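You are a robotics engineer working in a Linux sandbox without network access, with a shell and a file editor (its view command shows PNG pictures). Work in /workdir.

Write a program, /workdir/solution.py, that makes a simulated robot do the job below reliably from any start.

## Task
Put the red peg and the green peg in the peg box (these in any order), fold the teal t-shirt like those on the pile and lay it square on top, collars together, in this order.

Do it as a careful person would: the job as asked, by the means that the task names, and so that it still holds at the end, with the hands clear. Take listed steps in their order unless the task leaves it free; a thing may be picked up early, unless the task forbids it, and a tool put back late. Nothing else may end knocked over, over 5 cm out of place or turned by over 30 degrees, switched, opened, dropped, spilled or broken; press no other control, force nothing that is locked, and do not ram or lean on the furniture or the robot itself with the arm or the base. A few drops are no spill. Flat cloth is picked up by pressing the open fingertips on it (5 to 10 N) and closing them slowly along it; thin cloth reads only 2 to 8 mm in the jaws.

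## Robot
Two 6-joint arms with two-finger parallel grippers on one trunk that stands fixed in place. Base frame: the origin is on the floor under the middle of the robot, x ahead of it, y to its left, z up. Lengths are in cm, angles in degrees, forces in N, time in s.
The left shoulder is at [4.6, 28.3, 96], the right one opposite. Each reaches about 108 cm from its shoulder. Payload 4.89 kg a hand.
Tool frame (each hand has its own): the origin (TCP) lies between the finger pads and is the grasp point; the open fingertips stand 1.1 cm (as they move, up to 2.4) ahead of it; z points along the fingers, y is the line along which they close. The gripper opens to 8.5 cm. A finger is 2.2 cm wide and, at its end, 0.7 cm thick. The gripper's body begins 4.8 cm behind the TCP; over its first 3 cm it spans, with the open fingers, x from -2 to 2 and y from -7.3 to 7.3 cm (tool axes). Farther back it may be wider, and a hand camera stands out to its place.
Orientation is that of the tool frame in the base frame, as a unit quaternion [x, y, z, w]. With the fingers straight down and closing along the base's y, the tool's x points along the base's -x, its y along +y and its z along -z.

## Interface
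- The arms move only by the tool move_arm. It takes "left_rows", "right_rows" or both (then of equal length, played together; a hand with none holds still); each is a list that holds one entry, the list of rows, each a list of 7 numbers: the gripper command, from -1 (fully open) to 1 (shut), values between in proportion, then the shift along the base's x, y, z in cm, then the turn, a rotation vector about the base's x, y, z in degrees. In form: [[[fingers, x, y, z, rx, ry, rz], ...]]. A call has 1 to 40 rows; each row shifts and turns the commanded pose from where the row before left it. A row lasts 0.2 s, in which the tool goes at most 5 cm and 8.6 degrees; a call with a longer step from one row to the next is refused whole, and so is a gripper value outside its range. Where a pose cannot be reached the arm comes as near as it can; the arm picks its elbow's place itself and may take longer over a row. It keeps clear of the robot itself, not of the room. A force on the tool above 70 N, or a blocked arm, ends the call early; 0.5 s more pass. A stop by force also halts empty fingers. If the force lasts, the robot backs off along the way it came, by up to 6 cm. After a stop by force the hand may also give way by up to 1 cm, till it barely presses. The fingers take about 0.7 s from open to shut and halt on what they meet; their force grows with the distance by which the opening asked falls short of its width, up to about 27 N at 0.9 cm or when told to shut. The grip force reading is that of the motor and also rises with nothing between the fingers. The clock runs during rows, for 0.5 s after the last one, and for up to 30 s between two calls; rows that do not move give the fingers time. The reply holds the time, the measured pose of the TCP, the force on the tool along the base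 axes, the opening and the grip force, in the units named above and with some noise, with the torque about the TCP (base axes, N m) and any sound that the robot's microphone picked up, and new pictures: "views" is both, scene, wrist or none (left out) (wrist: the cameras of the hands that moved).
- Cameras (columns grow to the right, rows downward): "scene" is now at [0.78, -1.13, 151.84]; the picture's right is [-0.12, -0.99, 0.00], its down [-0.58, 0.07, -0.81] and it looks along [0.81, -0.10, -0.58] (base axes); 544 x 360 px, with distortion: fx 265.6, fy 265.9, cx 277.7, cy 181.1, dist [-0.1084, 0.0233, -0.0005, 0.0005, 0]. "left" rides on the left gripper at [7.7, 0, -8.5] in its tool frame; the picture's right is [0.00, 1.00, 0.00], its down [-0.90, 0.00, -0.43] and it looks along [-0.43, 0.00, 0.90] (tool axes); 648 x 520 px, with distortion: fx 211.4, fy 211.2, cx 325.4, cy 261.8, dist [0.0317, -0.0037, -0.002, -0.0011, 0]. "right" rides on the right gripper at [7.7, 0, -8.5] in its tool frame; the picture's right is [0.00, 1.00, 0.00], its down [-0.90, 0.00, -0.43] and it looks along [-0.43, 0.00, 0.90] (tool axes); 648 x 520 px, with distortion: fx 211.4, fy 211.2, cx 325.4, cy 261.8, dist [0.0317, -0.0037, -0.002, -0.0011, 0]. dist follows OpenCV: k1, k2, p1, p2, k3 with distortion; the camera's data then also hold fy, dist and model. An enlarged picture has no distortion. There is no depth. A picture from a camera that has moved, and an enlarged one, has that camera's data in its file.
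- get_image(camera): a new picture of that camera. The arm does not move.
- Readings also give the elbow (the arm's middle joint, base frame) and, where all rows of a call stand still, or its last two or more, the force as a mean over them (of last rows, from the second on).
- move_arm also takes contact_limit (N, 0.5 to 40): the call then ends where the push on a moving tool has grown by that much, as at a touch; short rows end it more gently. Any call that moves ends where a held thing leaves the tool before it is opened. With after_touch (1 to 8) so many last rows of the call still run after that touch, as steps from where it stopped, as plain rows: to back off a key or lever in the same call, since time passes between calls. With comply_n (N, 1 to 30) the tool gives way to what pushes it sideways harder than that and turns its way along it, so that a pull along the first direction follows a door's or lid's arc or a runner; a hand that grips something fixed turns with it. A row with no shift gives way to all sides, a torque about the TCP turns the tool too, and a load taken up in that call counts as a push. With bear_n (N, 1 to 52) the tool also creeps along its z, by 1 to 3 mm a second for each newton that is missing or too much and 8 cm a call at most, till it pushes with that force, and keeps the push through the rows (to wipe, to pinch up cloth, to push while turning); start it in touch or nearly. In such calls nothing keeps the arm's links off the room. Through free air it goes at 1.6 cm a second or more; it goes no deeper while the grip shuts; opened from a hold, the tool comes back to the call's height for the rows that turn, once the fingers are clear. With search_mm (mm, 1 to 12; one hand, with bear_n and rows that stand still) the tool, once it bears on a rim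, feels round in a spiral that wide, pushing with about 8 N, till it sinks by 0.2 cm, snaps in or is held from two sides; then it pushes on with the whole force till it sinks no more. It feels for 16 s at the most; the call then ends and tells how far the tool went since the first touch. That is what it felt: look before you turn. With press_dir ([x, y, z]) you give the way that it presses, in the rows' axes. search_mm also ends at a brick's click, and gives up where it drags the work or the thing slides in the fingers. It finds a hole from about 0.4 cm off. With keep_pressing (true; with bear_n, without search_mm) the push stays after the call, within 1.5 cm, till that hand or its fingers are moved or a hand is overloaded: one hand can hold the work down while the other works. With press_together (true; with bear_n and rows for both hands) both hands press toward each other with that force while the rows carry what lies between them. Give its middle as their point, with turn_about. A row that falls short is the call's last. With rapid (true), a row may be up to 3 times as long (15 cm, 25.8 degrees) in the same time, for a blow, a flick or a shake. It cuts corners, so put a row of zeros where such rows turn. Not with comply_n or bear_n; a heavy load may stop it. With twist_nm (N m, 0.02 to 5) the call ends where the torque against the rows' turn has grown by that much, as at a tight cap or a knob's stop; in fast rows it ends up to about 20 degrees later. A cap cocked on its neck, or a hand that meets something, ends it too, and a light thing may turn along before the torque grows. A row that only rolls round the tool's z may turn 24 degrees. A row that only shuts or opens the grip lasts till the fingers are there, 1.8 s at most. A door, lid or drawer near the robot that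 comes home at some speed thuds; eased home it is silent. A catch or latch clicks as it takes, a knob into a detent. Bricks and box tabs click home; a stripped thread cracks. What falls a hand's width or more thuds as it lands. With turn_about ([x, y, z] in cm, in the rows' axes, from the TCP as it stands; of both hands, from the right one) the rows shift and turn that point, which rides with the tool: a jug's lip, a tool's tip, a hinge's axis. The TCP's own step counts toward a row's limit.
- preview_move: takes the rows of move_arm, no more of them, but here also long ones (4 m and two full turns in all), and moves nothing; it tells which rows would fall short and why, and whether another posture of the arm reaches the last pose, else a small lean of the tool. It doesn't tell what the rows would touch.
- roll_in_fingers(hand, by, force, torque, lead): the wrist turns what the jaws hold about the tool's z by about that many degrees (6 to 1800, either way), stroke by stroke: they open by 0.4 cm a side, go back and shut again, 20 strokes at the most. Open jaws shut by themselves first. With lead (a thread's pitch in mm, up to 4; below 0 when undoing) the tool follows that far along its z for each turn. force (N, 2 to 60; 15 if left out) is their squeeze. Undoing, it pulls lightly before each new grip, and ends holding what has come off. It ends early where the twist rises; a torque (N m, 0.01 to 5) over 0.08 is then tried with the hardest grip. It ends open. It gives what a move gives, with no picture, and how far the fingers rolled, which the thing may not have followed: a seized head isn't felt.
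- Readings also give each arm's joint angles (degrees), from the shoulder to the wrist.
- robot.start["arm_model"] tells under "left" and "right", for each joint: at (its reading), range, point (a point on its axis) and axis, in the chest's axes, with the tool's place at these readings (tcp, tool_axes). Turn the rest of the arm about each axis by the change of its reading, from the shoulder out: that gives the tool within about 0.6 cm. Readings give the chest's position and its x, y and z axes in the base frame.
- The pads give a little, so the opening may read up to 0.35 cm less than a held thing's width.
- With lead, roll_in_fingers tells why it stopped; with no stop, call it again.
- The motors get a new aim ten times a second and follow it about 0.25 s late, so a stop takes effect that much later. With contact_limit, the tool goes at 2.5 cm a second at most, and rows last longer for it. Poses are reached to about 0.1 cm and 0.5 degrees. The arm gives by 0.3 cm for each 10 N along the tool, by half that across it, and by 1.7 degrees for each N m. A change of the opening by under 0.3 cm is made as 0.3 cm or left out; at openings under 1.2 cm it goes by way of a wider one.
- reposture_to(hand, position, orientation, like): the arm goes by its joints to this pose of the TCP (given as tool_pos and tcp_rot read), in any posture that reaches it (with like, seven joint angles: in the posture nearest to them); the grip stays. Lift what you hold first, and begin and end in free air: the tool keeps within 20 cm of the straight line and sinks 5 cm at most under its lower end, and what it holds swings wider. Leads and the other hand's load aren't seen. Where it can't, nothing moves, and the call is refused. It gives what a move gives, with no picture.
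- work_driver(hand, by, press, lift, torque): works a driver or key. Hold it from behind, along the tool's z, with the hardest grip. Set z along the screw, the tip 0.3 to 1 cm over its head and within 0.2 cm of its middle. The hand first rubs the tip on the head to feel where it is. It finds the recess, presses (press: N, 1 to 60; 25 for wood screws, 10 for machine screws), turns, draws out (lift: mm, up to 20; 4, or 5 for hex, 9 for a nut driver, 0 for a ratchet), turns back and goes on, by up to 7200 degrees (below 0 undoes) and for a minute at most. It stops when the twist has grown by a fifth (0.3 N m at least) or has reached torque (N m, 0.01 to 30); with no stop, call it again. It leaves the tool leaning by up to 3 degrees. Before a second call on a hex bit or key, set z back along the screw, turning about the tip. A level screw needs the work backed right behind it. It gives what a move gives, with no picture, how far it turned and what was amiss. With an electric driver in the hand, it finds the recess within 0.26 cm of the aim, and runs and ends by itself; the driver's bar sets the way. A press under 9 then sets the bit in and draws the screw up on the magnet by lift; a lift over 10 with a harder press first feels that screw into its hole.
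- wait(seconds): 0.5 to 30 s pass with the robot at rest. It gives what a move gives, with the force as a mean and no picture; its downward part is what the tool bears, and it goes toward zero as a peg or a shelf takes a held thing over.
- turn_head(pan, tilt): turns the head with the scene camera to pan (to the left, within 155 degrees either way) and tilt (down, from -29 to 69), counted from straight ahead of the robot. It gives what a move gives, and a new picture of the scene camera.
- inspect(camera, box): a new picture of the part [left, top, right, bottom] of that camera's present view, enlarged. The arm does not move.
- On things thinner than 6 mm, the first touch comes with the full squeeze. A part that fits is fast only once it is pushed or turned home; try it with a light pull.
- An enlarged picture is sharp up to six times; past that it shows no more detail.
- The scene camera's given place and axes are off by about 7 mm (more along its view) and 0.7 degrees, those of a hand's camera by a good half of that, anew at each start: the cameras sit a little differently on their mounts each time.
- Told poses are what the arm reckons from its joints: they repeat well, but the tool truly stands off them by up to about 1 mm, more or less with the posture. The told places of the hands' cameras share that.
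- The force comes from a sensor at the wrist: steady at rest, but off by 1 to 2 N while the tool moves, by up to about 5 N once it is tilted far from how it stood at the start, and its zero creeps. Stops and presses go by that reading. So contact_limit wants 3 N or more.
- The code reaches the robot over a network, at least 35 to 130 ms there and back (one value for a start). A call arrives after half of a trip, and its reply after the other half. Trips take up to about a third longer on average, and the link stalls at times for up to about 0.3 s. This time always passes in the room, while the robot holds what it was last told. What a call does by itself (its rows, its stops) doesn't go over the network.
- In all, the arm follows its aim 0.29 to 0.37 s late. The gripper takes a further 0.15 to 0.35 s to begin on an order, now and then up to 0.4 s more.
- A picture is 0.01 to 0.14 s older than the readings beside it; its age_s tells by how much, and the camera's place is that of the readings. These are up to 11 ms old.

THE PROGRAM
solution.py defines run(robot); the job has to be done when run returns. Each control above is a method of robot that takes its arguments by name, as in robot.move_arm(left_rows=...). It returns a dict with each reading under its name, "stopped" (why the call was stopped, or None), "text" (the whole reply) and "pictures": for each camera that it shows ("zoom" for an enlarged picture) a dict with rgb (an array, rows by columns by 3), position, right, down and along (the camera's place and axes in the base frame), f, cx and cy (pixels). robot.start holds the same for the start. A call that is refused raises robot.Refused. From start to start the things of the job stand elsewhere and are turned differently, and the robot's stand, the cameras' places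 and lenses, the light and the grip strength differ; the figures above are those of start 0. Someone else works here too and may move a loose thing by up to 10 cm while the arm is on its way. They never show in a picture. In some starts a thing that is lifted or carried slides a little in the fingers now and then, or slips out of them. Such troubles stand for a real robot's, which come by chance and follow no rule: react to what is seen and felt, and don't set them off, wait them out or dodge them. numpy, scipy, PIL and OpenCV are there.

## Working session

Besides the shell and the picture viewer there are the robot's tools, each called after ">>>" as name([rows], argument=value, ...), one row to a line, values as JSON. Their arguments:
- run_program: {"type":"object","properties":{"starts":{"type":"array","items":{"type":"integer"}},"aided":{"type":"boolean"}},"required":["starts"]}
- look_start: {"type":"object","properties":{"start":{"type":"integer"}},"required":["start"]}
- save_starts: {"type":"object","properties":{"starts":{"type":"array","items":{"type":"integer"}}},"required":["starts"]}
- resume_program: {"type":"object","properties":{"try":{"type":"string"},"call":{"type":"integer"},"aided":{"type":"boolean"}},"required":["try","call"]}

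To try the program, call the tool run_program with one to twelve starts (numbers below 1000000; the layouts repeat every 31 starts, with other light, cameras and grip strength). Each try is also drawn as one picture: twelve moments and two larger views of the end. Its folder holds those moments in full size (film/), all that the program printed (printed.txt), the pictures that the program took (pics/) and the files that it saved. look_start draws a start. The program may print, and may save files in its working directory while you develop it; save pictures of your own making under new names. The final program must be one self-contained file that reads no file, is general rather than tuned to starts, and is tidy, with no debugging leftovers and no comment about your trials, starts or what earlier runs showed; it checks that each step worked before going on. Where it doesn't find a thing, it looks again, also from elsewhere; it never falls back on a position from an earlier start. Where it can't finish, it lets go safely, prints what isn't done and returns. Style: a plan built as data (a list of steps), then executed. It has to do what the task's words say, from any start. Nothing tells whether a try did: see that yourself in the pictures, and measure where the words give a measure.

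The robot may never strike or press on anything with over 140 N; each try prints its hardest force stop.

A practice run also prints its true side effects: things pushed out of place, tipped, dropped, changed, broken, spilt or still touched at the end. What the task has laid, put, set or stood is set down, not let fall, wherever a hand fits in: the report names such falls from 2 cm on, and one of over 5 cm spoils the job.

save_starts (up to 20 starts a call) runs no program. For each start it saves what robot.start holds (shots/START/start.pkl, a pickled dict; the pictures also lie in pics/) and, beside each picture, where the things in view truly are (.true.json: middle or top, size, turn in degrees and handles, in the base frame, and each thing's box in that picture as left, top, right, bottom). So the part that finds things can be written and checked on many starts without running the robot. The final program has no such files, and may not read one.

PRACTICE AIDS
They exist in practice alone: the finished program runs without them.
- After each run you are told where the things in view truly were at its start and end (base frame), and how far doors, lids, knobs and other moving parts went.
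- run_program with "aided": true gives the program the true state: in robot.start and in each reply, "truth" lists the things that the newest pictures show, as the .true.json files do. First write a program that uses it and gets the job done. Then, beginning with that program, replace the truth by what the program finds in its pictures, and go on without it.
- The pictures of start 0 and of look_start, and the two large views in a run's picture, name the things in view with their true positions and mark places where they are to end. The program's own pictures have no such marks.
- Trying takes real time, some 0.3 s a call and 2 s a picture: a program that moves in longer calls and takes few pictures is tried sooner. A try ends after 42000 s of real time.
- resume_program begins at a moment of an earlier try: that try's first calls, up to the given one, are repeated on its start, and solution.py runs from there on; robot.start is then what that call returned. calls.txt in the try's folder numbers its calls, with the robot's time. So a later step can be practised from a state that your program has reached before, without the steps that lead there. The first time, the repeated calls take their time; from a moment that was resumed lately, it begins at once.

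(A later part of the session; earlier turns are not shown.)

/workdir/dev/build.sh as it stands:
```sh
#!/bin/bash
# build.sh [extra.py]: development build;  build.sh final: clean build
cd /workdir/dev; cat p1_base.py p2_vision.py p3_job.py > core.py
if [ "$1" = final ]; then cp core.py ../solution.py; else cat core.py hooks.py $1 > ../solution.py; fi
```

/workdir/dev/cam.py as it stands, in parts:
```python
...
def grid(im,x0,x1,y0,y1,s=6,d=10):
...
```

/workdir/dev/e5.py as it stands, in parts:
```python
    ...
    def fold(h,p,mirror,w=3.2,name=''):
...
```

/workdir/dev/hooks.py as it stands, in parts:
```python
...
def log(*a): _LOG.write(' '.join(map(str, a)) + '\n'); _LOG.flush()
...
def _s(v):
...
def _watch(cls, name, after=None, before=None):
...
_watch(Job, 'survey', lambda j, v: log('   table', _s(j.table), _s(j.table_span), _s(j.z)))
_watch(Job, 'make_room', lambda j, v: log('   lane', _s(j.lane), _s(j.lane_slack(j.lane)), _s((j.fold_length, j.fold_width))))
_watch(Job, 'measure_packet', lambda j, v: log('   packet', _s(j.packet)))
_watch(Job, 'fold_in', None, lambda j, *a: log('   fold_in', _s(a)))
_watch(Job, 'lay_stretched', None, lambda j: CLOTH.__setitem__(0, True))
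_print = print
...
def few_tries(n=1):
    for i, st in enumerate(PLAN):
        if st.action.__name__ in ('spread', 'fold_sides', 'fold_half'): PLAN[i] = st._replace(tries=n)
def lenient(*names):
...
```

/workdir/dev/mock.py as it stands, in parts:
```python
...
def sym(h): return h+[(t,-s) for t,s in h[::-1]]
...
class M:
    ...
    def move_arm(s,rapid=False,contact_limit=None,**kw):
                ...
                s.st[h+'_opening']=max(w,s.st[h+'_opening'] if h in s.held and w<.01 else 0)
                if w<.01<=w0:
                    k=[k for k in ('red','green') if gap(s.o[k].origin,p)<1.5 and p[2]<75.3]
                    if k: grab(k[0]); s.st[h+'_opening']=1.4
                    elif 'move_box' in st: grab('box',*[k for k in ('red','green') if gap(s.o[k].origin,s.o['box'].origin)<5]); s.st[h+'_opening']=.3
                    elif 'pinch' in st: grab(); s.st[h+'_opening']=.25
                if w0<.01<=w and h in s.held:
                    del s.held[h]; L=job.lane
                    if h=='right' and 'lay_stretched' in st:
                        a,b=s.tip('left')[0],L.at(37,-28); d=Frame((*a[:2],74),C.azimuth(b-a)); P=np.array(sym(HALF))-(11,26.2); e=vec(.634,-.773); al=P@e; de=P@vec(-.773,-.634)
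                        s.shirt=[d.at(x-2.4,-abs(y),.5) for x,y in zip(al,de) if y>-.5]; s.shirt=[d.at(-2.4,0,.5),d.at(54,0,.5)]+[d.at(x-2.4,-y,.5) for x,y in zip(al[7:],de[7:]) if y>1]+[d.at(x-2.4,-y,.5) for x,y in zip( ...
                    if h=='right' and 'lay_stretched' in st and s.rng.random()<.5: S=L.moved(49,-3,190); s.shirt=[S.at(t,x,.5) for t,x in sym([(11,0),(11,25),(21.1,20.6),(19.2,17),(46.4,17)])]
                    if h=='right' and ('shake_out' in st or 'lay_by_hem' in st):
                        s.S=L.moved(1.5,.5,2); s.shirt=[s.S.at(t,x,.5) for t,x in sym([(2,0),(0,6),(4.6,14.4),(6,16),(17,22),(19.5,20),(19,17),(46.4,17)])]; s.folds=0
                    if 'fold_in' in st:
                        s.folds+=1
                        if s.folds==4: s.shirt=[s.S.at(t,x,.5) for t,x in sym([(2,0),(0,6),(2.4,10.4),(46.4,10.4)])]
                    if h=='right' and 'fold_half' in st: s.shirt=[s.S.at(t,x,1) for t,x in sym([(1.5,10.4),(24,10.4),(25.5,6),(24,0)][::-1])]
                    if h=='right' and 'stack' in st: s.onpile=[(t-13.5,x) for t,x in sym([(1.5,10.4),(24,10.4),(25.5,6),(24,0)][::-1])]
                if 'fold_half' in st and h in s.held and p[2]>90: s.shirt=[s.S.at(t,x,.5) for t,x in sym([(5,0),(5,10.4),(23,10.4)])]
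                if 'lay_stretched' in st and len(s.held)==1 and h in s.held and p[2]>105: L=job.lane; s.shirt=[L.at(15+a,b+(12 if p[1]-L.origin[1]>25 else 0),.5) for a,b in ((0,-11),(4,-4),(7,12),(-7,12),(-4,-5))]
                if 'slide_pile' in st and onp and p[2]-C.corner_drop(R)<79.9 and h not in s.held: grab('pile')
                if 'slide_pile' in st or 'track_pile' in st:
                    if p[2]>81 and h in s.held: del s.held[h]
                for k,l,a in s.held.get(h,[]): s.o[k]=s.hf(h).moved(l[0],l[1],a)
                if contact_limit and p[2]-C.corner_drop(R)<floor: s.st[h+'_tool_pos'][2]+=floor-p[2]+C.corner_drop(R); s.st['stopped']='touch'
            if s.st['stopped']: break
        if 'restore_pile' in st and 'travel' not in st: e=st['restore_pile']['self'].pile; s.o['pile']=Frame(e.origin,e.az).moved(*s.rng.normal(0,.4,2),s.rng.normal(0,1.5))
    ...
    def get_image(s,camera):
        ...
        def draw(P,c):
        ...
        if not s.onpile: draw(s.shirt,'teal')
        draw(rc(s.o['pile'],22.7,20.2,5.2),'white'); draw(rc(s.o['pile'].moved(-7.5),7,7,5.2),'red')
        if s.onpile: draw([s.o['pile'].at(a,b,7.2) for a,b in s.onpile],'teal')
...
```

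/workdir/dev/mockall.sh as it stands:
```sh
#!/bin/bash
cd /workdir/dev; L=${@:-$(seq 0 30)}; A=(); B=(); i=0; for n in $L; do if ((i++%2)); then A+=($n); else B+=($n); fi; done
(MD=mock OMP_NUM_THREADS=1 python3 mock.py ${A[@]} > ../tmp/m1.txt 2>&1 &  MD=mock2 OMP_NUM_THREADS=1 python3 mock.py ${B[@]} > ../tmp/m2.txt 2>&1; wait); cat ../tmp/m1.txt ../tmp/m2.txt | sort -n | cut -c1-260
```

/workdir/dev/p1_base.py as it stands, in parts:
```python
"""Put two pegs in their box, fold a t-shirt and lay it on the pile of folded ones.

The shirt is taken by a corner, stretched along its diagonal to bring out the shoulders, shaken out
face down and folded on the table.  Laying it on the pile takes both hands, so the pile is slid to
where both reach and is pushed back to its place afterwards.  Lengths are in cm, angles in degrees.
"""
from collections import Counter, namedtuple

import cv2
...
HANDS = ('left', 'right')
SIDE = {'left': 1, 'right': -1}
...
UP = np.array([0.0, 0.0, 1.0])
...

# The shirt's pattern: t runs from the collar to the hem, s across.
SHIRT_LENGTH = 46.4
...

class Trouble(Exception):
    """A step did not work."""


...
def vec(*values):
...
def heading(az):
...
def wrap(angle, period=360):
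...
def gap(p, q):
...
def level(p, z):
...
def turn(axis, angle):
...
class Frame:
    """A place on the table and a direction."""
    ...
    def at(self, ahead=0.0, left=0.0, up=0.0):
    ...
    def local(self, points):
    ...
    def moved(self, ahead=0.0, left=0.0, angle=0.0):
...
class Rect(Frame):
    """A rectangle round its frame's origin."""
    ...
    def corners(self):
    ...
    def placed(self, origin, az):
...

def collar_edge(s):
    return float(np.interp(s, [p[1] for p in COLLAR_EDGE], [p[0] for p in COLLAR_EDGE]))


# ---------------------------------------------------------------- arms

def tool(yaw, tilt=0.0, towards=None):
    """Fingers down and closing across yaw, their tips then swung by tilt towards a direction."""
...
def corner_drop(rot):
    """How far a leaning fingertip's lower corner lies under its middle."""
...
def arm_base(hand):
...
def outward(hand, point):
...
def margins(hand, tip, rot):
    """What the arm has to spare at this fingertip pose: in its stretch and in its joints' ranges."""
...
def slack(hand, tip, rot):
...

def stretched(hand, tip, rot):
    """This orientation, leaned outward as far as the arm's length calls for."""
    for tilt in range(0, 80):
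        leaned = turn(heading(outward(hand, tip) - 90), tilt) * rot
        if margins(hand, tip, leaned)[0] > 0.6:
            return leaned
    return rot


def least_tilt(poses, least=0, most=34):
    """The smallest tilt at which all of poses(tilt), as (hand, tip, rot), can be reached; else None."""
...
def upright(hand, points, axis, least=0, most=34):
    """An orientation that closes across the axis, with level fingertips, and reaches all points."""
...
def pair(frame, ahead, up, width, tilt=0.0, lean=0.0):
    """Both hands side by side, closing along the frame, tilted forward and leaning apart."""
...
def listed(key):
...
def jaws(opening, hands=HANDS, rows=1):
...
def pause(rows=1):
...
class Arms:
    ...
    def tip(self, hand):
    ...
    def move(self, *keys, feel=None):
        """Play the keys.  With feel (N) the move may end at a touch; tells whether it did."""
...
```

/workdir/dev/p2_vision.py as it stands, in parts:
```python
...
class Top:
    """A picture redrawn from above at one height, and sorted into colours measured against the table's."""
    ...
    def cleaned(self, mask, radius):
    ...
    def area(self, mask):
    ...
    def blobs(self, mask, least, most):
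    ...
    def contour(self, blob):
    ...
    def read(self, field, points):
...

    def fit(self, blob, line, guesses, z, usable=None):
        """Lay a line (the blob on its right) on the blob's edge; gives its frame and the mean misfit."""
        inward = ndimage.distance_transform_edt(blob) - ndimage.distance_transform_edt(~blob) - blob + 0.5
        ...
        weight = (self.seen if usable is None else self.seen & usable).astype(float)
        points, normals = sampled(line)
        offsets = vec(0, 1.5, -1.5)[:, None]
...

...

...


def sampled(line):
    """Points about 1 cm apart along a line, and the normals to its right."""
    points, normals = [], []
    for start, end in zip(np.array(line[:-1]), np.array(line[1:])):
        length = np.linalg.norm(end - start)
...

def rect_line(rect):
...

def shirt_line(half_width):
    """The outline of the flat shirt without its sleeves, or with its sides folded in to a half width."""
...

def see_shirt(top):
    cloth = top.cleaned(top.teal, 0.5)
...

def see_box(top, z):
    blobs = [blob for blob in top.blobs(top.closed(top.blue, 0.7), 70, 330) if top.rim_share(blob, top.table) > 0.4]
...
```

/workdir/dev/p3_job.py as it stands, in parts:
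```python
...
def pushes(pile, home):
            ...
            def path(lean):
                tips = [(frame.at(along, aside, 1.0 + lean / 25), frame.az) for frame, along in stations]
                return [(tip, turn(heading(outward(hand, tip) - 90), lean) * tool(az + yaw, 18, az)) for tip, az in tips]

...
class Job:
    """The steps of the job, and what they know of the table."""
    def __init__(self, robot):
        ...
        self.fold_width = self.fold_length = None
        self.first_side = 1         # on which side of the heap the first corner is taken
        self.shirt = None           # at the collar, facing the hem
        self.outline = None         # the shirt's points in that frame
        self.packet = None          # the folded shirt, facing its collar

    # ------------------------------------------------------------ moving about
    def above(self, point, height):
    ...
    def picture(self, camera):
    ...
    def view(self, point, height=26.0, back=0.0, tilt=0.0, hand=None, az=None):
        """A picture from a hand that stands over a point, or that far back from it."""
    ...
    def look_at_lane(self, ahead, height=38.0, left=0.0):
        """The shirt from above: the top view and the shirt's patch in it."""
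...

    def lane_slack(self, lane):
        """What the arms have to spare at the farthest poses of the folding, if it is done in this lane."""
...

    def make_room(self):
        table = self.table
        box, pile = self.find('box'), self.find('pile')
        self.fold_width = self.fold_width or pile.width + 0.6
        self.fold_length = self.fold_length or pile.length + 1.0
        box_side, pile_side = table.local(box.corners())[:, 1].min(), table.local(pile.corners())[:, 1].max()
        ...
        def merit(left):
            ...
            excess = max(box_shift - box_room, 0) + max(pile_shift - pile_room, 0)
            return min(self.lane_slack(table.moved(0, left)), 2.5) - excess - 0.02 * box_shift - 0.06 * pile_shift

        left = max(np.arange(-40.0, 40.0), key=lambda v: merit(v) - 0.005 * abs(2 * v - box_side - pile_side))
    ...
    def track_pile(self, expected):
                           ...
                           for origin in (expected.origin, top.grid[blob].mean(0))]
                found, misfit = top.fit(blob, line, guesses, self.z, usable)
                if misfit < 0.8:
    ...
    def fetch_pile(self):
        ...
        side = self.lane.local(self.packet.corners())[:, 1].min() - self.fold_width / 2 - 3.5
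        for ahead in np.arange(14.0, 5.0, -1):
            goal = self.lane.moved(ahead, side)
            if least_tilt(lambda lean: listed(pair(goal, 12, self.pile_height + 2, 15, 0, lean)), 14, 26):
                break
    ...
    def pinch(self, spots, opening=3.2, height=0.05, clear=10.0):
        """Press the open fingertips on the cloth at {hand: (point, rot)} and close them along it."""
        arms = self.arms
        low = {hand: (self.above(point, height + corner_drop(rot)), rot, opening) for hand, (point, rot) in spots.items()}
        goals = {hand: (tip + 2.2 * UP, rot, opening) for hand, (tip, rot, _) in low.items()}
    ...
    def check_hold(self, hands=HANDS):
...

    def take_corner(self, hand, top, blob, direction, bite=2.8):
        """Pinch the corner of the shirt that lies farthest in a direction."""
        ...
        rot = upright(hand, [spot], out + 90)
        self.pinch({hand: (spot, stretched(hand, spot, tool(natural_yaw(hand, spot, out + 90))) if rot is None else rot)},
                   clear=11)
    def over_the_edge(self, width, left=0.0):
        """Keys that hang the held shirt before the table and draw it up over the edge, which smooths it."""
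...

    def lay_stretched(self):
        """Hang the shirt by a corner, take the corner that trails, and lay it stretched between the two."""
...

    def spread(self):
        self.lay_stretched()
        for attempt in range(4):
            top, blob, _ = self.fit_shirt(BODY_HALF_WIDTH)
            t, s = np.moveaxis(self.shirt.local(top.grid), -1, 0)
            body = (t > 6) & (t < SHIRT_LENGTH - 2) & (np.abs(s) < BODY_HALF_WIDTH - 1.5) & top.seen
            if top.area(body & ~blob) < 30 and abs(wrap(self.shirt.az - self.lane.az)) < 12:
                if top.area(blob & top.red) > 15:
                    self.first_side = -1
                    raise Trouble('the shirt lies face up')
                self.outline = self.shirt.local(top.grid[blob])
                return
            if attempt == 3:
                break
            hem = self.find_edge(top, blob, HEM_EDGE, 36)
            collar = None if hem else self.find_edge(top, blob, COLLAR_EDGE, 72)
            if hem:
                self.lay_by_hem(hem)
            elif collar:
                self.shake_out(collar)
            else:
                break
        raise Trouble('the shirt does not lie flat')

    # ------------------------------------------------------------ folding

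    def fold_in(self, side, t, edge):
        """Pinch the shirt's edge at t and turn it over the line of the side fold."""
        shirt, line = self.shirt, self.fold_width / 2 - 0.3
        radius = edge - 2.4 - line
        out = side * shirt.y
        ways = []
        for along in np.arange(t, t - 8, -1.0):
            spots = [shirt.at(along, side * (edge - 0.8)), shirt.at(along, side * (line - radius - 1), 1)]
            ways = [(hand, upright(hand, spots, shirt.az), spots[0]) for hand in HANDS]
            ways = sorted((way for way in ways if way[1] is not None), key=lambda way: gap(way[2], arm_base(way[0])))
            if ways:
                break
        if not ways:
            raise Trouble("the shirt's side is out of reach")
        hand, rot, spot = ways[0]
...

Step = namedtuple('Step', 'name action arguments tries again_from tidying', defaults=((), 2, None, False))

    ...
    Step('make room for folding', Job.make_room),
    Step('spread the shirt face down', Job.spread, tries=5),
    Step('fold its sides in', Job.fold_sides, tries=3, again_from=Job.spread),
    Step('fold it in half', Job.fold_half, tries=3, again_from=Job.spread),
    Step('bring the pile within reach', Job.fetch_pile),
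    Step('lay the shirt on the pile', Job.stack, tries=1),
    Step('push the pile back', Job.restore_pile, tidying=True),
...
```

View /workdir/tmp/a.png

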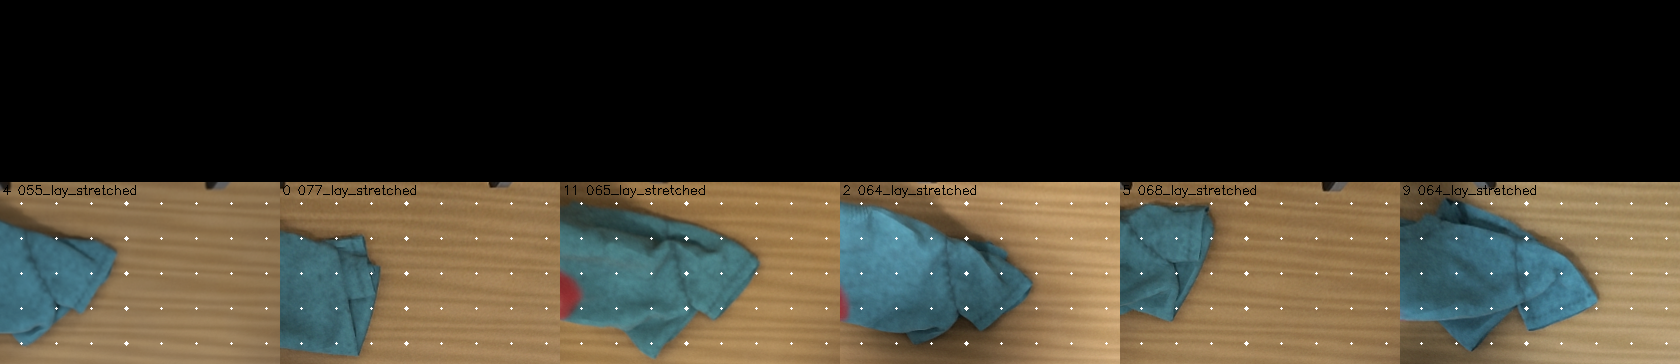

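```bash
cd /workdir/dev; mkdir -p old; cp p1_base.py p2_vision.py p3_job.py mock.py hooks.py old/; grep -h "slide_on" ../runs/013_*/log.txt | cut -c1-200; grep -h -A1 "lay_by_hem n4" ../runs/013_start{9,0,2,11}/log.txt | cut -c1-200
python3 - <<'E'
import re
p=open('p1_base.py').read()
a=p.index('"""Put two pegs'); b=p.index('from collections')
p='''"""Put two pegs in their box, fold a t-shirt and lay it on the pile of folded ones.

The shirt is stretched between its sleeves and drawn up over the table's edge, which smooths it; taken
by its hem it is drawn up once more, face down, and folded.  Laying it on the pile takes both hands,
so the pile is slid to where both reach and is pushed back to its place afterwards.
Lengths are in cm, angles in degrees.
"""
'''+p[b:]
a=p.index("# The shirt's pattern"); b=p.index('class Trouble')
p=p[:a]+'''# The shirt's pattern: t runs from the tips of the collar to the hem, s across.
SHIRT_LENGTH = 48.7
BODY_HALF_WIDTH = 17.2
PRINT_FROM_HEM = 27.0
COLLAR_PROFILE = {0.0: 1.1, 3.0: 0.8, 5.5: 0.0, 7.0: 0.95, 10.0: 2.15, 14.4: 4.1}      # s: t

# Where it is held.
SLEEVE_SPAN = 50.0
HEM_HOLD = 15.4             # s
ARMPIT_HOLD = 17.5          # t
FOLD_MARGIN = 1.25          # a side is turned over this far inside the finished edge
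Pinch = namedtuple('Pinch', 'depth opening width')
COLLAR_PINCH = Pinch(5.4, 4.4, 16.0)
PACKET_PINCH = Pinch(5.2, 6.0, 15.0)


'''+p[b:]
a=p.index('def collar_edge'); b=p.index('# ---------------------------------------------------------------- arms')
p=p[:a]+p[b:]
p=p.replace('''def stretched(hand, tip, rot):
    """This orientation, leaned outward as far as the arm's length calls for."""
    for tilt in range(0, 80):
        leaned = turn(heading(outward(hand, tip) - 90), tilt) * rot
        if margins(hand, tip, leaned)[0] > 0.6:
            return leaned
    return rot
''','''def leaned(hand, tip, rot, tilt):
    """This orientation with the fingertips swung away from the arm's base."""
    return turn(heading(outward(hand, tip) - 90), tilt) * rot


def stretched(hand, tip, rot):
    """This orientation, leaned outward as far as the arm's length calls for."""
    for tilt in range(0, 80):
        if margins(hand, tip, leaned(hand, tip, rot, tilt))[0] > 0.6:
            return leaned(hand, tip, rot, tilt)
    return rot


def reach(lane, across):
    """How far along a lane both hands reach at table height, each that far to its side of the middle."""
    for ahead in np.arange(SHIRT_LENGTH, 10, -0.5):
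        tips = {hand: lane.at(ahead, SIDE[hand] * across, 2) for hand in HANDS}
        if all(margins(hand, tip, leaned(hand, tip, tool(lane.az), 44))[0] > 0.8 for hand, tip in tips.items()):
            break
    return ahead
''')
open('p1_base.py','w').write(p)

p=open('p2_vision.py').read()
p=p.replace('''    def fit(self, blob, line, guesses, z, usable=None):
        """Lay a line (the blob on its right) on the blob's edge; gives its frame and the mean misfit."""''','''    def fit(self, blob, lines, guesses, z, usable=None):
        """Lay lines (the blob on their right) on the blob's edge; gives their frame and the mean misfit."""''')
p=p.replace("points, normals = sampled(line)","points, normals = sampled(lines)")
p=p.replace('''def sampled(line):
    """Points about 1 cm apart along a line, and the normals to its right."""
    points, normals = [], []
    for start, end in zip(np.array(line[:-1]), np.array(line[1:])):''','''def sampled(lines):
    """Points about 1 cm apart along lines, and the normals to their right."""
    points, normals = [], []
    for start, end in (leg for line in lines for leg in zip(np.array(line[:-1]), np.array(line[1:]))):''')
a=p.index('def shirt_line'); b=p.index('def see_shirt')
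p=p[:a]+'''def collar_line(half_width):
    return [(np.interp(abs(s), list(COLLAR_PROFILE), list(COLLAR_PROFILE.values())), s)
            for s in np.linspace(-half_width, half_width, 21)]


def hem_line(half_width, sides):
    """The hem and that much of both sides, in the shirt's frame."""
    return [(SHIRT_LENGTH - sides, half_width), (SHIRT_LENGTH, half_width),
            (SHIRT_LENGTH, -half_width), (SHIRT_LENGTH - sides, -half_width)]


'''+p[b:]
a=p.index('def see_box')
p=p[:a]+'''def see_packet(top, blob, like):
    """The folded shirt's rectangle by the middles of its edges, and how far anything stands out of that."""
    guesses = [Frame(top.grid[blob].mean(0), like.az + angle) for angle in range(-30, 31, 6)]
    frame, _ = top.fit(blob, [rect_line(like)], guesses, like.origin[2])
    points = frame.local(top.contour(blob))
    half, edges = vec(like.length, like.width) / 2, np.zeros((2, 2))
    for axis in (0, 1):
        along = points[np.abs(points[:, 1 - axis]) < 0.7 * half[1 - axis], axis]
        if not (along < 0).any() or not (along > 0).any():
            return None, None
        edges[:, axis] = np.median(along[along < 0]), np.median(along[along > 0])
    rect = Rect(frame.at(*edges.mean(0)), frame.az, *(edges[1] - edges[0] + 1 / top.scale))
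    return rect, float(np.maximum(edges[0] - points, points - edges[1]).max())


'''+p[a:]
open('p2_vision.py','w').write(p)

p=open('p3_job.py').read()
p=p.replace("(tip, turn(heading(outward(hand, tip) - 90), lean) * tool(az + yaw, 18, az))","(tip, leaned(hand, tip, tool(az + yaw, 18, az), lean))")
p=p.replace('''        self.first_side = 1         # on which side of the heap the first corner is taken
        self.shirt = None           # at the collar, facing the hem
        self.outline = None         # the shirt's points in that frame
        self.packet = None          # the folded shirt, facing its collar
''','''        self.sides = [1, 1, -1]     # on which side the shirt's first corner is taken, try by try
        self.shirt = None           # at the collar, facing the hem
        self.outline = None         # the shirt's points in that frame
        self.packet = None          # the folded shirt, facing its collar
        self.deeper = 0.0           # what a pinch that missed a layer adds to the next
''')
a=p.index('    def lane_slack'); b=p.index('    def make_room')
p=p[:a]+p[b:]
p=p.replace('''        self.fold_width = self.fold_width or pile.width + 0.6
''','''        self.fold_width = self.fold_width or pile.width + 0.2
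''')
p=p.replace('''            return min(self.lane_slack(table.moved(0, left)), 2.5) - excess - 0.02 * box_shift - 0.06 * pile_shift
''','''            stacking = min(slack(*pose) for pose in listed(pair(table.moved(0, left - 24), 19, 8, 15, 0, 34)))
            return (0.4 * min(reach(table.moved(0, left), 4), 44) + min(stacking, 2)
                    - excess - 0.02 * box_shift - 0.06 * pile_shift)
''')
p=p.replace("found, misfit = top.fit(blob, line, guesses, self.z, usable)","found, misfit = top.fit(blob, [line], guesses, self.z, usable)")
p=p.replace('''low = {hand: (self.above(point, height + corner_drop(rot)), rot, opening) for hand, (point, rot) in spots.items()}''','''low = {hand: (point + (height + corner_drop(rot)) * UP, rot, opening) for hand, (point, rot) in spots.items()}''')
p=p.replace("self.pinch({hand: (spot, stretched(","self.pinch({hand: (spot, stretched(")
a=p.index('    def lay_stretched'); b=p.index("Step = namedtuple")
p=p[:a]+'''    def spread(self):
        """Hang the shirt by a sleeve, take the sleeve that trails, and lay it stretched between the two."""
        arms, lane, span = self.arms, self.lane, SLEEVE_SPAN
        side = self.sides.pop(0) if self.sides else -1
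        left = lane.local(self.places['shirt'])[1]
        self.take_corner('left', *self.look_at_lane(10, 36, left + 4 * side), side * lane.y, 2.8)
        rot = tool(lane.az - 60)
        arms.move({'left': (self.above(arms.tip('left'), 18),)}, {'left': (lane.at(15, -6, 62), rot), 'step': 6}, pause(3),
                  {'left': (lane.at(15, -8, 56),)}, {'left': (lane.at(15, 22, 35), rot), 'step': 3.5}, pause())
        self.check_hold(['left'])
        end = lane.at(14, -7)
        top = Top(self.view(end - 2 * lane.y, 22, 0, 0, 'right', lane.az), end, self.z + 0.5, 30)
        blob = max(top.blobs(top.cleaned(top.teal, 0.4), 30, 1e4), key=np.sum, default=None)
        if blob is None:
            raise Trouble('cannot see the trailing corner')
        self.take_corner('right', top, blob, -lane.y, 2.1)
        arms.move({'right': (lane.at(14, -10, 20),), 'left': (lane.at(14, 24, 42),)},
                  pair(lane, 10, 42, span - 8), pair(lane, 2, 37, span), pause())
        self.check_hold()
        arms.move(*self.over_the_edge(span, -1), {'left': (lane.at(39, 23, 1.5),), 'right': (lane.at(39, 23 - span, 9),)},
                  {'right': (lane.at(39, -20, 2),)})
        self.check_hold()
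        arms.move(jaws(4.5, rows=2), pause())
        self.find_hem()

    def find_hem(self):
        """Note where the shirt lies, if it lies face up with its hem free on the robot's side."""
        top, blob = self.look_at_lane(9, 40)
        guesses = [Frame(point, az).moved(0, 0) for point in top.contour(blob)[::4] for az in self.lane.az + np.arange(-36, 37, 6)]
        guesses = [Frame(level(guess.origin, self.z), guess.az).moved(SHIRT_LENGTH, 0, 180) for guess in guesses]
        self.shirt, misfit = top.fit(blob, [hem_line(BODY_HALF_WIDTH, 14)], guesses, self.z)
        if misfit > 0.45:
            raise Trouble('the shirt does not lie flat')
        near = np.linalg.norm(top.grid - self.shirt.at(SHIRT_LENGTH - PRINT_FROM_HEM)[:2], axis=-1) < 7
        if top.area(blob & top.red & near) < 8:
            self.sides = []
            raise Trouble('the shirt does not lie face up')

    def flip(self, hand, hinge, rot):
        """Carry the held edge over a point of its fold, lay it down on the other side and let go."""
        out = level(self.arms.tip(hand) - hinge, 0)
        radius = np.linalg.norm(out)
        lift, *arc = (hinge + a * out + (b * radius + 1) * UP for a, b in ((0.9, 0.55), (0.1, 0.85), (-0.6, 0.55)))
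        end = hinge - out + (1.2 + corner_drop(rot)) * UP
        self.arms.move({hand: (lift,), 'step': 4}, *[{hand: (tip, rot), 'step': 4} for tip in arc], {hand: (end, rot), 'step': 3},
                       {hand: (end - 0.5 * out / radius, rot, 3.5), 'rows': 2}, pause(2), {hand: (end - 2 * out / radius, rot)})

    def turn_over(self):
        """Take the shirt by its hem, draw it onto the table again face down, and turn the hem's corners in."""
        arms, lane, width = self.arms, self.lane, 2 * HEM_HOLD
        hem = self.shirt.moved(SHIRT_LENGTH, 0, 180)
        self.pinch(pair(hem, 0.8, 0, width))
        width += 0.5
        line = self.fold_width / 2 - HEM_MARGIN
        far = min(reach(lane, 2 * line - HEM_HOLD) + 1.5, reach(lane, HEM_HOLD) - 1)
        tilt = least_tilt(lambda t: listed(pair(lane, far, 2.5, width, t)), most=38) or 38
        arms.move({hand: (self.above(arms.tip(hand), 8),) for hand in HANDS}, pair(lane, 14, 30, width),
                  pair(lane, 12, 50, width), dict(pair(lane, -6, 50, width), step=3), pause(2))
        self.check_hold()
        arms.move(*self.over_the_edge(width), dict(pair(lane, far - 6, 4, width, tilt), step=4),
                  dict(pair(lane, far, 2.2, width, tilt), step=2))
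        self.check_hold()
        for hand in HANDS:
            hinge = lane.at(far - 0.75, SIDE[hand] * line)
            end = lane.at(far - 1.5, SIDE[hand] * (2 * line - HEM_HOLD - 1), 2)
            self.flip(hand, hinge, stretched(hand, end, tool(lane.az - SIDE[hand] * (90 - ROLL))))
            arms.move({hand: (arms.tip(hand) + 4 * UP - lane.x,)}, {hand: (lane.at(far - 8, 14 * SIDE[hand], 8),)})
        if far < SHIRT_LENGTH - 2:
            self.slide_on(SHIRT_LENGTH - 0.5 - far)

    def slide_on(self, distance):
        """Press on the turned-in corners and slide the shirt on, till its collar lies on the table."""
        lane, across = self.lane, 8.0
        end = reach(lane, across)
        rots = {hand: stretched(hand, lane.at(end, SIDE[hand] * across, 1), tool(lane.az)) for hand in HANDS}
        over, down, on = ({hand: (lane.at(ahead, SIDE[hand] * across, up + corner_drop(rot)), rot, 1.5)
                           for hand, rot in rots.items()}
                          for ahead, up in ((end - distance, 2.5), (end - distance, SLIDE_H), (end, SLIDE_H)))
        self.arms.move(over, dict(down, rows=2), pause(), dict(on, step=1.5), pause(),
                       {hand: (tip + 5 * UP - 2 * lane.x,) for hand, (tip, *_) in on.items()})

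    # ------------------------------------------------------------ folding

    def fit_shirt(self, lines):
        """See the shirt, face down with its collar at the table's edge; gives the misfit of these lines."""
        top, blob = self.look_at_lane(9, 40)
        guesses = [self.lane.moved(ahead, left, angle) for ahead in (-2, 0, 2) for left in (-2, 0, 2) for angle in (-4, 0, 4)]
        self.shirt, misfit = top.fit(blob, lines, guesses, self.z)
        self.outline = self.shirt.local(top.grid[blob])
        t, s = np.moveaxis(self.shirt.local(top.grid), -1, 0)
        body = (t > 5) & (t < SHIRT_LENGTH - 5) & (np.abs(s) < 7) & top.seen
        if top.area(body & ~blob) > 30 or abs(wrap(self.shirt.az - self.lane.az)) > 12:
            raise Trouble('the shirt does not lie flat')
        return misfit

    def edge_at(self, side, t):
        across = side * self.outline[np.abs(self.outline[:, 0] - t) < 1.1, 1]
        return np.percentile(across, 99) if len(across) else 0.0

    def fold_in(self, side, t, edge):
        """Pinch the shirt's edge at t and turn it over the line of the side fold."""
        shirt, line = self.shirt, min(self.fold_width / 2 - FOLD_MARGIN, edge - 4.2)
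        for along in np.arange(t, t - 8, -1.0):
            spots = [shirt.at(along, side * (edge - 0.8)), shirt.at(along, side * (2 * line - edge), 1)]
            ways = [(hand, upright(hand, spots, shirt.az, most=42)) for hand in HANDS]
            ways = sorted((way for way in ways if way[1] is not None), key=lambda way: gap(spots[0], arm_base(way[0])))
            if ways:
                break
        else:
            raise Trouble("the shirt's side is out of reach")
        hand, rot = ways[0]
        self.pinch({hand: (spots[0], rot)})
        self.flip(hand, shirt.at(along, side * (line + 0.8)), rot)

    def fold_sides(self):
        half = self.fold_width / 2 - 0.6
        self.fit_shirt([collar_line(14.4), hem_line(half, 3)])
        for side in (1, -1):
            self.fold_in(side, ARMPIT_HOLD, self.edge_at(side, ARMPIT_HOLD))
        for attempt in range(4):
            misfit = self.fit_shirt([collar_line(half), hem_line(half, SHIRT_LENGTH - 3)])
            edge, side, t = max((self.edge_at(side, t), side, t) for side in (1, -1) for t in np.arange(4.0, SHIRT_LENGTH - 1))
            if edge < half + 2.2 + 0.3 * attempt:
                break
            self.fold_in(side, t, edge + 0.5)
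        if misfit > 0.9:
            raise Trouble('the sides are not folded straight')

    def lying_cloth(self, line):
        """The cloth that lies along a line, in that frame, seen by a hand that holds the rest of it up."""
        top = Top(self.picture('left'), line.origin, line.origin[2] + 0.6, 24)
        points = line.local(top.grid[top.cleaned(top.teal, 0.5)])
        return points[np.abs(points[:, 1]) < self.fold_width / 2]

    def lay_collar(self, line, depth, key):
        """Turn the held collar end over, so that it ends at the frame's origin, and let go."""
        free = self.fold_length - depth - 0.5
        arc = [dict(key(line, (a - 1) * free - depth, b * free + 1.5), step=step)
               for a, b, step in ((0.05, 0.85, 4.9), (0.6, 0.62, 4.9), (0.9, 0.22, 4.9), (1.0, 0.05, 2))]
        self.arms.move(*arc, pause())
        self.check_hold()
        self.arms.move(jaws(4, rows=2), pause(2), dict(key(line, 3.5 - depth, 2.2), step=1.5))

    def fold_half(self):
        """Draw the strip nearer by its collar end, and turn that end over onto the hem."""
        strip, (depth, opening, width) = self.shirt, COLLAR_PINCH
        self.pinch(pair(strip, depth - opening / 2, 0, width, 0, 14), opening, 0.1)

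        def key(frame, ahead, up):
            return pair(frame, ahead, up, width + 0.8, 0, 14)

        edge = strip.moved(-self.lane.local(strip.origin)[0])
        self.arms.move(dict(key(edge, 6, 8), step=3), dict(key(edge, -1, 15), step=3), dict(key(edge, -5, 18), step=2), pause())
        self.check_hold()
        hem = edge.moved(SHIRT_LENGTH - 19.5)
        points = self.lying_cloth(hem)
        ends = [points[np.abs(points[:, 1] - left) < 0.6, 0].max(initial=-6) for left in range(-6, 7, 2)]
        hem = hem.moved(np.clip(np.median(ends), -6, 6))
        self.lay_collar(hem.moved(-OVERLAP), depth, key)
        self.packet = Rect(hem.at(-self.fold_length / 2), hem.az, self.fold_length, self.fold_width)
        self.measure_packet()

    def measure_packet(self):
        """See the folded shirt where it was laid, and check its size and its corners."""
        like = Rect(self.packet.origin, self.packet.az, self.fold_length, self.fold_width)
        top = Top(self.view(like.origin, like.origin[2] - self.z + 26, -2, 0, None, like.az), like.origin, like.origin[2] + 1, 30)
        blob = see_shirt(top)
        packet, excess = (None, None) if blob is None else see_packet(top, blob, like)
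        if packet is None:
            raise Trouble('cannot see the folded shirt')
        self.packet = packet
        self.places['shirt'] = level(packet.origin, self.z)
        if max(abs(packet.length - like.length), abs(packet.width - like.width)) > 2.5 or excess > 2.5:
            raise Trouble('the fold is not square')
        return top, blob, excess

    def stack(self):
        """Take the folded shirt by its collar end, through all layers, and lay it on the pile."""
        arms, packet, (depth, opening, width) = self.arms, self.packet, PACKET_PINCH
        depth, opening = depth + self.deeper, opening + self.deeper

        def key(frame, ahead, up, apart=0.6):
            poses = {}
            for hand in HANDS:
                lean = least_tilt(lambda lean: [(hand, *pair(frame, 1, 2, width, 0, lean)[hand])], 14) or 34
                poses[hand] = pair(frame, ahead, up, width + apart, 0, lean)[hand]
            return poses

        collar, hang = packet.moved(packet.length / 2), packet.length - depth
        self.pinch(key(collar, opening / 2 - depth, 0, 0), opening, PACKET_H, self.pile_height + 6)
        arms.move(dict(key(collar, -depth - 1, 7), step=3), dict(key(collar, -depth - 9, hang - 2), step=4), pause())
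        self.check_hold()
        if (self.lying_cloth(collar)[:, 0] > -depth - 1).sum() > 200:
            self.deeper = min(self.deeper + 1.2, 2.4)
            self.lay_collar(collar.moved(-0.5), depth, key)
            self.measure_packet()
            raise Trouble('the hands missed a layer')
        top = self.pile.moved(packet.length / 2 + 0.4)
        top.origin[2] += self.pile_height
        lifted = top.origin[2] - collar.origin[2] + hang + 4
        drape = [(-hang - 3, hang - 3, 3), (-hang + 2, hang - 4, 3), (-0.5 * hang, 0.62 * hang, 3), (-4, 5, 3), (0, 2.2, 1.5)]
        arms.move(key(collar, -depth - 13, lifted), dict(key(top, -depth - hang - 3, hang + 4), step=4), pause(2),
                  *[dict(key(top, ahead - depth, up), step=step) for ahead, up, step in drape], pause())
        self.check_hold()
        arms.move(jaws(4, rows=2), pause(2), dict(key(top, 3.5 - depth, 2.6), step=1.5))
        self.packet = packet.placed(top.at(-packet.length / 2), top.az)
        self.check_stack()

    def check_stack(self):
        pile = self.pile
        top, blob, _ = self.measure_packet()
        line = pile.local(top.contour(blob)[::6])
        clockwise = np.sum(line[:-1, 0] * line[1:, 1] - line[:-1, 1] * line[1:, 0]) < 0
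        self.rider = list(line if clockwise else line[::-1])
        wanted = Rect(pile.at(0.5), pile.az, self.fold_length, self.fold_width)
        if np.abs(pile.local(self.packet.corners()) - pile.local(wanted.corners())).max() > 2.2:
            raise Trouble('the shirt is not square on the pile')


HEM_MARGIN, ROLL, SLIDE_H, OVERLAP, PACKET_H = 1.0, 90, 0.1, 0.4, 0.05

'''+p[b:]
p=p.replace("direction, bite=2.8):","direction, bite):")
p=p.replace('''    Step('spread the shirt face down', Job.spread, tries=5),
''','''    Step('spread the shirt', Job.spread, tries=8),
    Step('turn it face down', Job.turn_over, tries=4, again_from=Job.spread),
''').replace("Job.stack, tries=1","Job.stack, tries=3")
open('p3_job.py','w').write(p)
E
grep -n "slide_on\|lay_by_hem" ../runs/013_start9/log.txt | cut -c1-220
```

```text
97 lay_by_hem.slide_on n10 t171.0 r1994 l[103.1,13.2,76.4] F[-1.0,0.0,2.0] o6.03 r[103.1,-8.8,76.4] F[-1.0,0.0,2.0] o6.03  
85 lay_by_hem.slide_on n7 t143.0 r1653 l[101.5,6.4,76.3] F[-2.0,2.0,5.0] o6.05 r[101.8,-15.6,76.4] F[-1.0,0.0,5.0] o6.05  
84 lay_by_hem.slide_on n9 t143.3 r1983 l[94.2,32.1,76.2] F[-2.0,0.0,7.0] o6.04 r[93.2,10.1,76.3] F[-1.0,0.0,2.0] o6.04  
84 lay_by_hem.slide_on n10 t157.2 r2316 l[102.8,12.9,76.3] F[-1.0,-0.0,4.0] o6.04 r[102.5,-9.1,76.4] F[-1.0,-1.0,4.0] o6.09  
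81 spread.lay_by_hem n4 t150.8 r2245 l[104.8,17.5,82.8] F[1.0,-1.0,1.0] o3.04 r[104.7,-13.8,82.8] F[0.0,-1.0,1.0] o2.99  
82 ZOOM [[105.9,19.6,76.0],[105.6,-15.1,75.9],[71.0,-23.8,74.4],[70.7,19.7,76.5]] [65.9,2.2,69.4] 76.6
--
94 spread.lay_by_hem n4 t165.3 r1926 l[105.0,17.9,82.9] F[-1.0,-0.0,-2.0] o3.04 r[105.2,-13.5,82.9] F[-0.0,-0.0,-0.0] o2.99  
95 ZOOM [[108.7,18.3,75.3],[106.7,-14.3,74.9],[68.6,-10.2,76.3],[70.0,19.1,76.4]] [65.8,2.9,67.0] 76.4
--
81 spread.lay_by_hem n4 t137.1 r1888 l[96.4,36.7,82.9] F[2.0,-0.0,2.0] o3.00 r[96.4,5.5,82.9] F[0.0,0.0,-0.0] o2.96  
82 ZOOM [[97.6,38.9,75.7],[96.9,4.1,76.4],[64.8,0.4,77.1],[61.8,39.7,75.9]] [55.7,22.4,70.9] 77.1
--
82 spread.lay_by_hem n4 t138.2 r1571 l[104.6,11.1,83.0] F[-1.0,1.0,2.0] o3.05 r[104.5,-20.2,82.8] F[1.0,1.0,1.0] o2.97  
83 ZOOM [[109.4,12.2,75.6],[104.5,-21.6,80.4],[68.8,-27.9,75.0],[72.3,14.9,75.9]] [61.7,-1.3,72.9] 80.4
83:77 spread.lay_by_hem n20 t142.2 r2005 l[62.6,17.7,125.3] F[-0.0,-0.0,-0.0] o0.36 r[62.4,-13.6,125.3] F[-0.0,1.0,0.0] o0.27  
85:79 spread.lay_by_hem n23 t147.7 r2175 l[104.7,17.6,78.3] F[0.0,-1.0,1.0] o0.36 r[104.6,-13.7,78.2] F[-0.0,-1.0,1.0] o0.27  
87:81 spread.lay_by_hem n4 t150.8 r2245 l[104.8,17.5,82.8] F[1.0,-1.0,1.0] o3.04 r[104.7,-13.8,82.8] F[0.0,-1.0,1.0] o2.99  
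89:84 lay_by_hem.slide_on n10 t157.2 r2316 l[102.8,12.9,76.3] F[-1.0,-0.0,4.0] o6.04 r[102.5,-9.1,76.4] F[-1.0,-1.0,4.0] o6.09  
```

```bash
cd /workdir/dev; python3 - <<'E'
p=open('p2_vision.py').read()
a=p.index('def hem_line'); b=p.index('def see_shirt')
p=p[:a]+'''def hem_line(half_width, sides, t=SHIRT_LENGTH):
    """The hem at t, and that much of both sides."""
    return [(t - sides, half_width), (t, half_width), (t, -half_width), (t - sides, -half_width)]


'''+p[b:]
open('p2_vision.py','w').write(p)
p=open('p3_job.py').read()
a=p.index("        guesses = [Frame(point, az).moved(0, 0)"); b=p.index("        if misfit > 0.45:")
p=p[:a]+'''        guesses = [Frame(point, az) for point in top.contour(blob)[::4] for az in self.lane.az + np.arange(144, 217, 6)]
        hem, misfit = top.fit(blob, [hem_line(BODY_HALF_WIDTH, 14, 0)], guesses, self.z)
        self.shirt = hem.moved(-SHIRT_LENGTH)
'''+p[b:]
p=p.replace("self.shirt.at(SHIRT_LENGTH - PRINT_FROM_HEM)[:2]","hem.at(-PRINT_FROM_HEM)[:2]")
p=p.replace("pair(frame, 1, 2, width, 0, lean)","pair(frame, -1.5, 2, width, 0, lean)")
p=p.replace("for ahead in np.arange(14.0, 5.0, -1):","for ahead in np.arange(10.0, 5.0, -1):")
p=p.replace("pair(goal, 12, self.pile_height + 2, 15, 0, lean)","pair(goal, 11, self.pile_height + 2, 15, 0, lean)")
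a=p.index('    def measure_packet'); b=p.index('    def stack')
p=p[:a]+'''    def measure_packet(self):
        """See the folded shirt where it was laid, and check its size and its corners."""
        like = Rect(self.packet.origin, self.packet.az, self.fold_length, self.fold_width)
        height = like.origin[2] - self.z
        top = Top(self.view(like.origin, height + 26, -2, az=like.az), like.origin, like.origin[2] + 1, 30)
        blob = see_shirt(top)
        packet, excess = (None, None) if blob is None else see_packet(top, blob, like)
        if packet is None:
            raise Trouble('cannot see the folded shirt')
        self.packet = packet
        self.places['shirt'] = level(packet.origin, self.z)
        if height > 0:
            line = self.pile.local(top.contour(blob)[::6])
            clockwise = np.sum(line[:-1, 0] * line[1:, 1] - line[:-1, 1] * line[1:, 0]) < 0
            self.rider = list(line if clockwise else line[::-1])
        if max(abs(packet.length - like.length), abs(packet.width - like.width)) > 2.5 or excess > 2.5:
            raise Trouble('the fold is not square')

'''+p[b:]
a=p.index('    def check_stack'); b=p.index('        wanted = Rect(pile.at(0.5)')
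p=p[:a]+'''    def check_stack(self):
        pile = self.pile
        self.measure_packet()
'''+p[b:]
open('p3_job.py','w').write(p)

h=open('hooks.py').read()
h=h.replace("_s(j.lane_slack(j.lane))","_s(reach(j.lane, 4))").replace("_watch(Job, 'lay_stretched', None","_watch(Job, 'spread', None")
h=h.replace("_watch(Job, 'measure_packet', lambda j, v: log('   packet', _s(j.packet)))","""_see_packet = see_packet
def see_packet(*a):
    v = _see_packet(*a); log('   packet', _s(v)); return v""")
h=h.replace("('spread', 'fold_sides', 'fold_half')","('turn_over', 'fold_sides', 'fold_half')")
open('hooks.py','w').write(h)

m=open('mock.py').read()
a=m.index("                    if h=='right' and 'lay_stretched' in st:"); b=m.index("                if 'slide_pile' in st and onp")
m=m[:a]+'''                    PK=sym([(-12,10.4),(12,10.4)])
                    if h=='right' and 'spread' in st:
                        S=L.moved(51,-3,180+s.rng.uniform(-8,8)); s.shirt=[S.at(t,x,.5) for t,x in sym([(12,0),(12,25),(22.1,20.6),(21.2,17.2),(48.7,17.2)])]; s.print=S.moved(21.7)
                    if h=='right' and 'turn_over' in st:
                        s.print=None; s.S=L.moved(.2,.5,1); s.shirt=[s.S.at(t,x,.5) for t,x in sym([(1.1,0),(0,5.5),(4.1,14.4),(9,22),(21.5,17.5),(25,16),(48.7,10.2)])]; s.folds=0
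                    if 'fold_in' in st:
                        s.folds+=1
                        if s.folds==2: s.shirt=[s.S.at(t,x,.5) for t,x in sym([(1.1,0),(0,5.5),(2.2,10.2),(48.7,10.2)])]
                    if h=='right' and 'fold_half' in st: s.shirt=[s.S.at(t+17,x,1) for t,x in PK]
                    if h=='right' and 'stack' in st: s.onpile=PK
                if 'fold_half' in st and h in s.held and p[2]>90: s.shirt=[s.S.at(t,x,.5) for t,x in sym([(5,0),(5,10.4),(29,10.4)])]
                if 'stack' in st and h in s.held and p[2]>88: s.shirt=[s.S.at(t,x,.5) for t,x in sym([(12,0),(12,10.4),(16,10.4)])]
                if 'spread' in st and len(s.held)==1 and h in s.held and p[2]>105: L=job.lane; s.shirt=[L.at(15+a,b+(4 if p[1]-L.origin[1]>15 else 0),.5) for a,b in ((0,-11),(4,-4),(7,12),(-7,12),(-4,-5))]
                if cam[2]<80.2+2.6 and (np.abs(s.o['pile'].local(cam))<(14.5,13.2)).all(): s.worst[nm+':campile']=round(cam[2]-80.2,1)
'''+m[b:]
m=m.replace("        draw(rc(s.o['pile'],22.7,20.2,5.2),'white')","        if s.print: draw(rc(s.print,8,8,.5),'red')\n        draw(rc(s.o['pile'],23,21.3,5.2),'white')")
open('mock.py','w').write(m)
E
echo "def setup(robot): pass" > v1.py; cat k.py v1.py > x.py; ./build.sh x.py; time ./mockall.sh
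```

```text
0 t277 c108 F([67.5,3.7],-0) 36.70 (2 Done.| {'flip:cam': 4.2, 'slide_on:cam': 3.7} [0.0, 0.5]
1 t276 c108 F([67.5,3.7],-0) 36.70 (2 Done.| {'slide_on:cam': 3.7} [0.0, 0.3]
2 t223 c86 F([57.7,15.0],0) 41.20 (2 Done.| {'slide_on:cam': 4.3} [0.0, 1.1]
3 t225 c86 F([62.6,11.1],0) 38.20 (2 Done.| {'flip:cam': 4.1, 'slide_on:cam': 4.0} [0.0, 1.1]
4 t217 c83 F([57.7,-5.5],-0) 45.70 ( Done.| {'flip:cam': 4.2} [0.0, 0.6]
5 t269 c108 F([62.5,-0.3],0) 43.20 (2 Done.| {'slide_on:cam': 4.0} [0.0, 0.5]
6 t272 c108 F([62.5,-0.3],0) 43.20 (2 Done.| {'slide_on:cam': 4.0} [0.0, 0.7]
7 t268 c105 F([67.5,3.7],-0) 36.70 (2 Done.| {'slide_on:cam': 3.7} [0.0, 0.2]
8 t209 c80 F([57.6,7.4],-0) 45.20 (2 Done.| {} [0.0, 0.7]
9 t227 c86 F([67.5,4.2],0) 36.70 (24 Done.| {'slide_on:cam': 3.9} [0.0, 0.5]
10 t226 c86 F([62.5,0.3],-0) 43.20 (2 Done.| {'slide_on:cam': 3.8} [0.0, 0.2]
11 t261 c97 F([62.6,-4.0],0) 41.70 (2 Done.| {'slide_on:cam': 3.9} [0.0, 0.2]
12 t225 c86 F([62.6,10.1],0) 38.70 (2 Done.| {'slide_on:cam': 4.0} [0.0, 0.8]
13 t260 c97 F([62.6,-5.0],0) 41.20 (2 Done.| {'flip:cam': 4.0, 'slide_on:cam': 4.1} [0.0, 0.6]
14 t279 c108 F([67.5,3.7],-0) 36.70 (2 Done.| {'slide_on:cam': 3.7} [0.0, 0.5]
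15 t258 c98 F([67.5,3.7],-0) 36.70 (2 Done.| {'flip:cam': 4.2, 'slide_on:cam': 3.7} [0.0, 0.3]
16 t229 c89 F([57.6,9.2],0) 44.20 (24 Done.| {'flip:cam': 4.1, 'slide_on:cam': 4.0} [0.0, 0.8]
17 t224 c86 F([57.6,9.2],0) 44.20 (24 Done.| {'flip:cam': 4.1, 'slide_on:cam': 4.0} [0.0, 0.3]
18 t221 c84 F([62.6,0.5],0) 43.20 (24 Done.| {'slide_on:cam': 3.8} [0.0, 0.9]
19 t262 c100 F([62.6,-6.0],0) 40.70 (2 Done.| {'flip:cam': 4.0, 'slide_on:cam': 3.7} [0.0, 0.3]
20 t215 c83 F([57.6,7.4],-0) 45.20 (2 Done.| {} [0.0, 0.5]
21 t228 c89 F([57.6,9.2],0) 44.20 (24 Done.| {'flip:cam': 4.1, 'slide_on:cam': 4.0} [0.0, 0.3]
22 t247 c147 [] put the red peg in the box: the red peg does not get into the box|put the red peg in the box: the red peg does not get into the bo {} [0.0, 0.0]
23 t224 c86 F([62.6,0.5],0) 43.20 (24 Done.| {'slide_on:cam': 3.8} [0.0, 0.6]
24 t225 c86 F([57.7,13.0],0) 42.20 (2 Done.| {'flip:cam': 4.2, 'slide_on:cam': 4.2} [0.0, 0.5]
25 t224 c86 F([57.7,15.0],0) 41.20 (2 Done.| {'slide_on:cam': 4.3} [0.0, 0.4]
26 t232 c89 F([62.6,0.5],0) 43.20 (24 Done.| {'slide_on:cam': 3.8} [0.0, 0.6]
27 t225 c86 F([62.5,1.3],-0) 42.70 (2 Done.| {'slide_on:cam': 4.0} [0.0, 0.4]
28 t259 c97 F([62.6,-5.0],0) 41.20 (2 Done.| {'slide_on:cam': 4.1} [0.0, 0.1]
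29 t217 c85 F([48.4,33.0],45) 22.20 ( bring the pile within reach: the pile is out of reach|bring the pile within reach: the pile is out of reach|Not done: bring the pi {'spread:r': -14.7, 'look_at_lane~:r': -14.5, 'turn_over:l': -0.3, 'slide_on:cam': 3.8, 'la
30 t223 c86 F([57.6,9.2],0) 44.20 (24 Done.| {'flip:cam': 4.1, 'slide_on:cam': 4.0} [0.0, 1.0]
real	2m36.954s
user	4m52.775s
sys	0m11.749s
```

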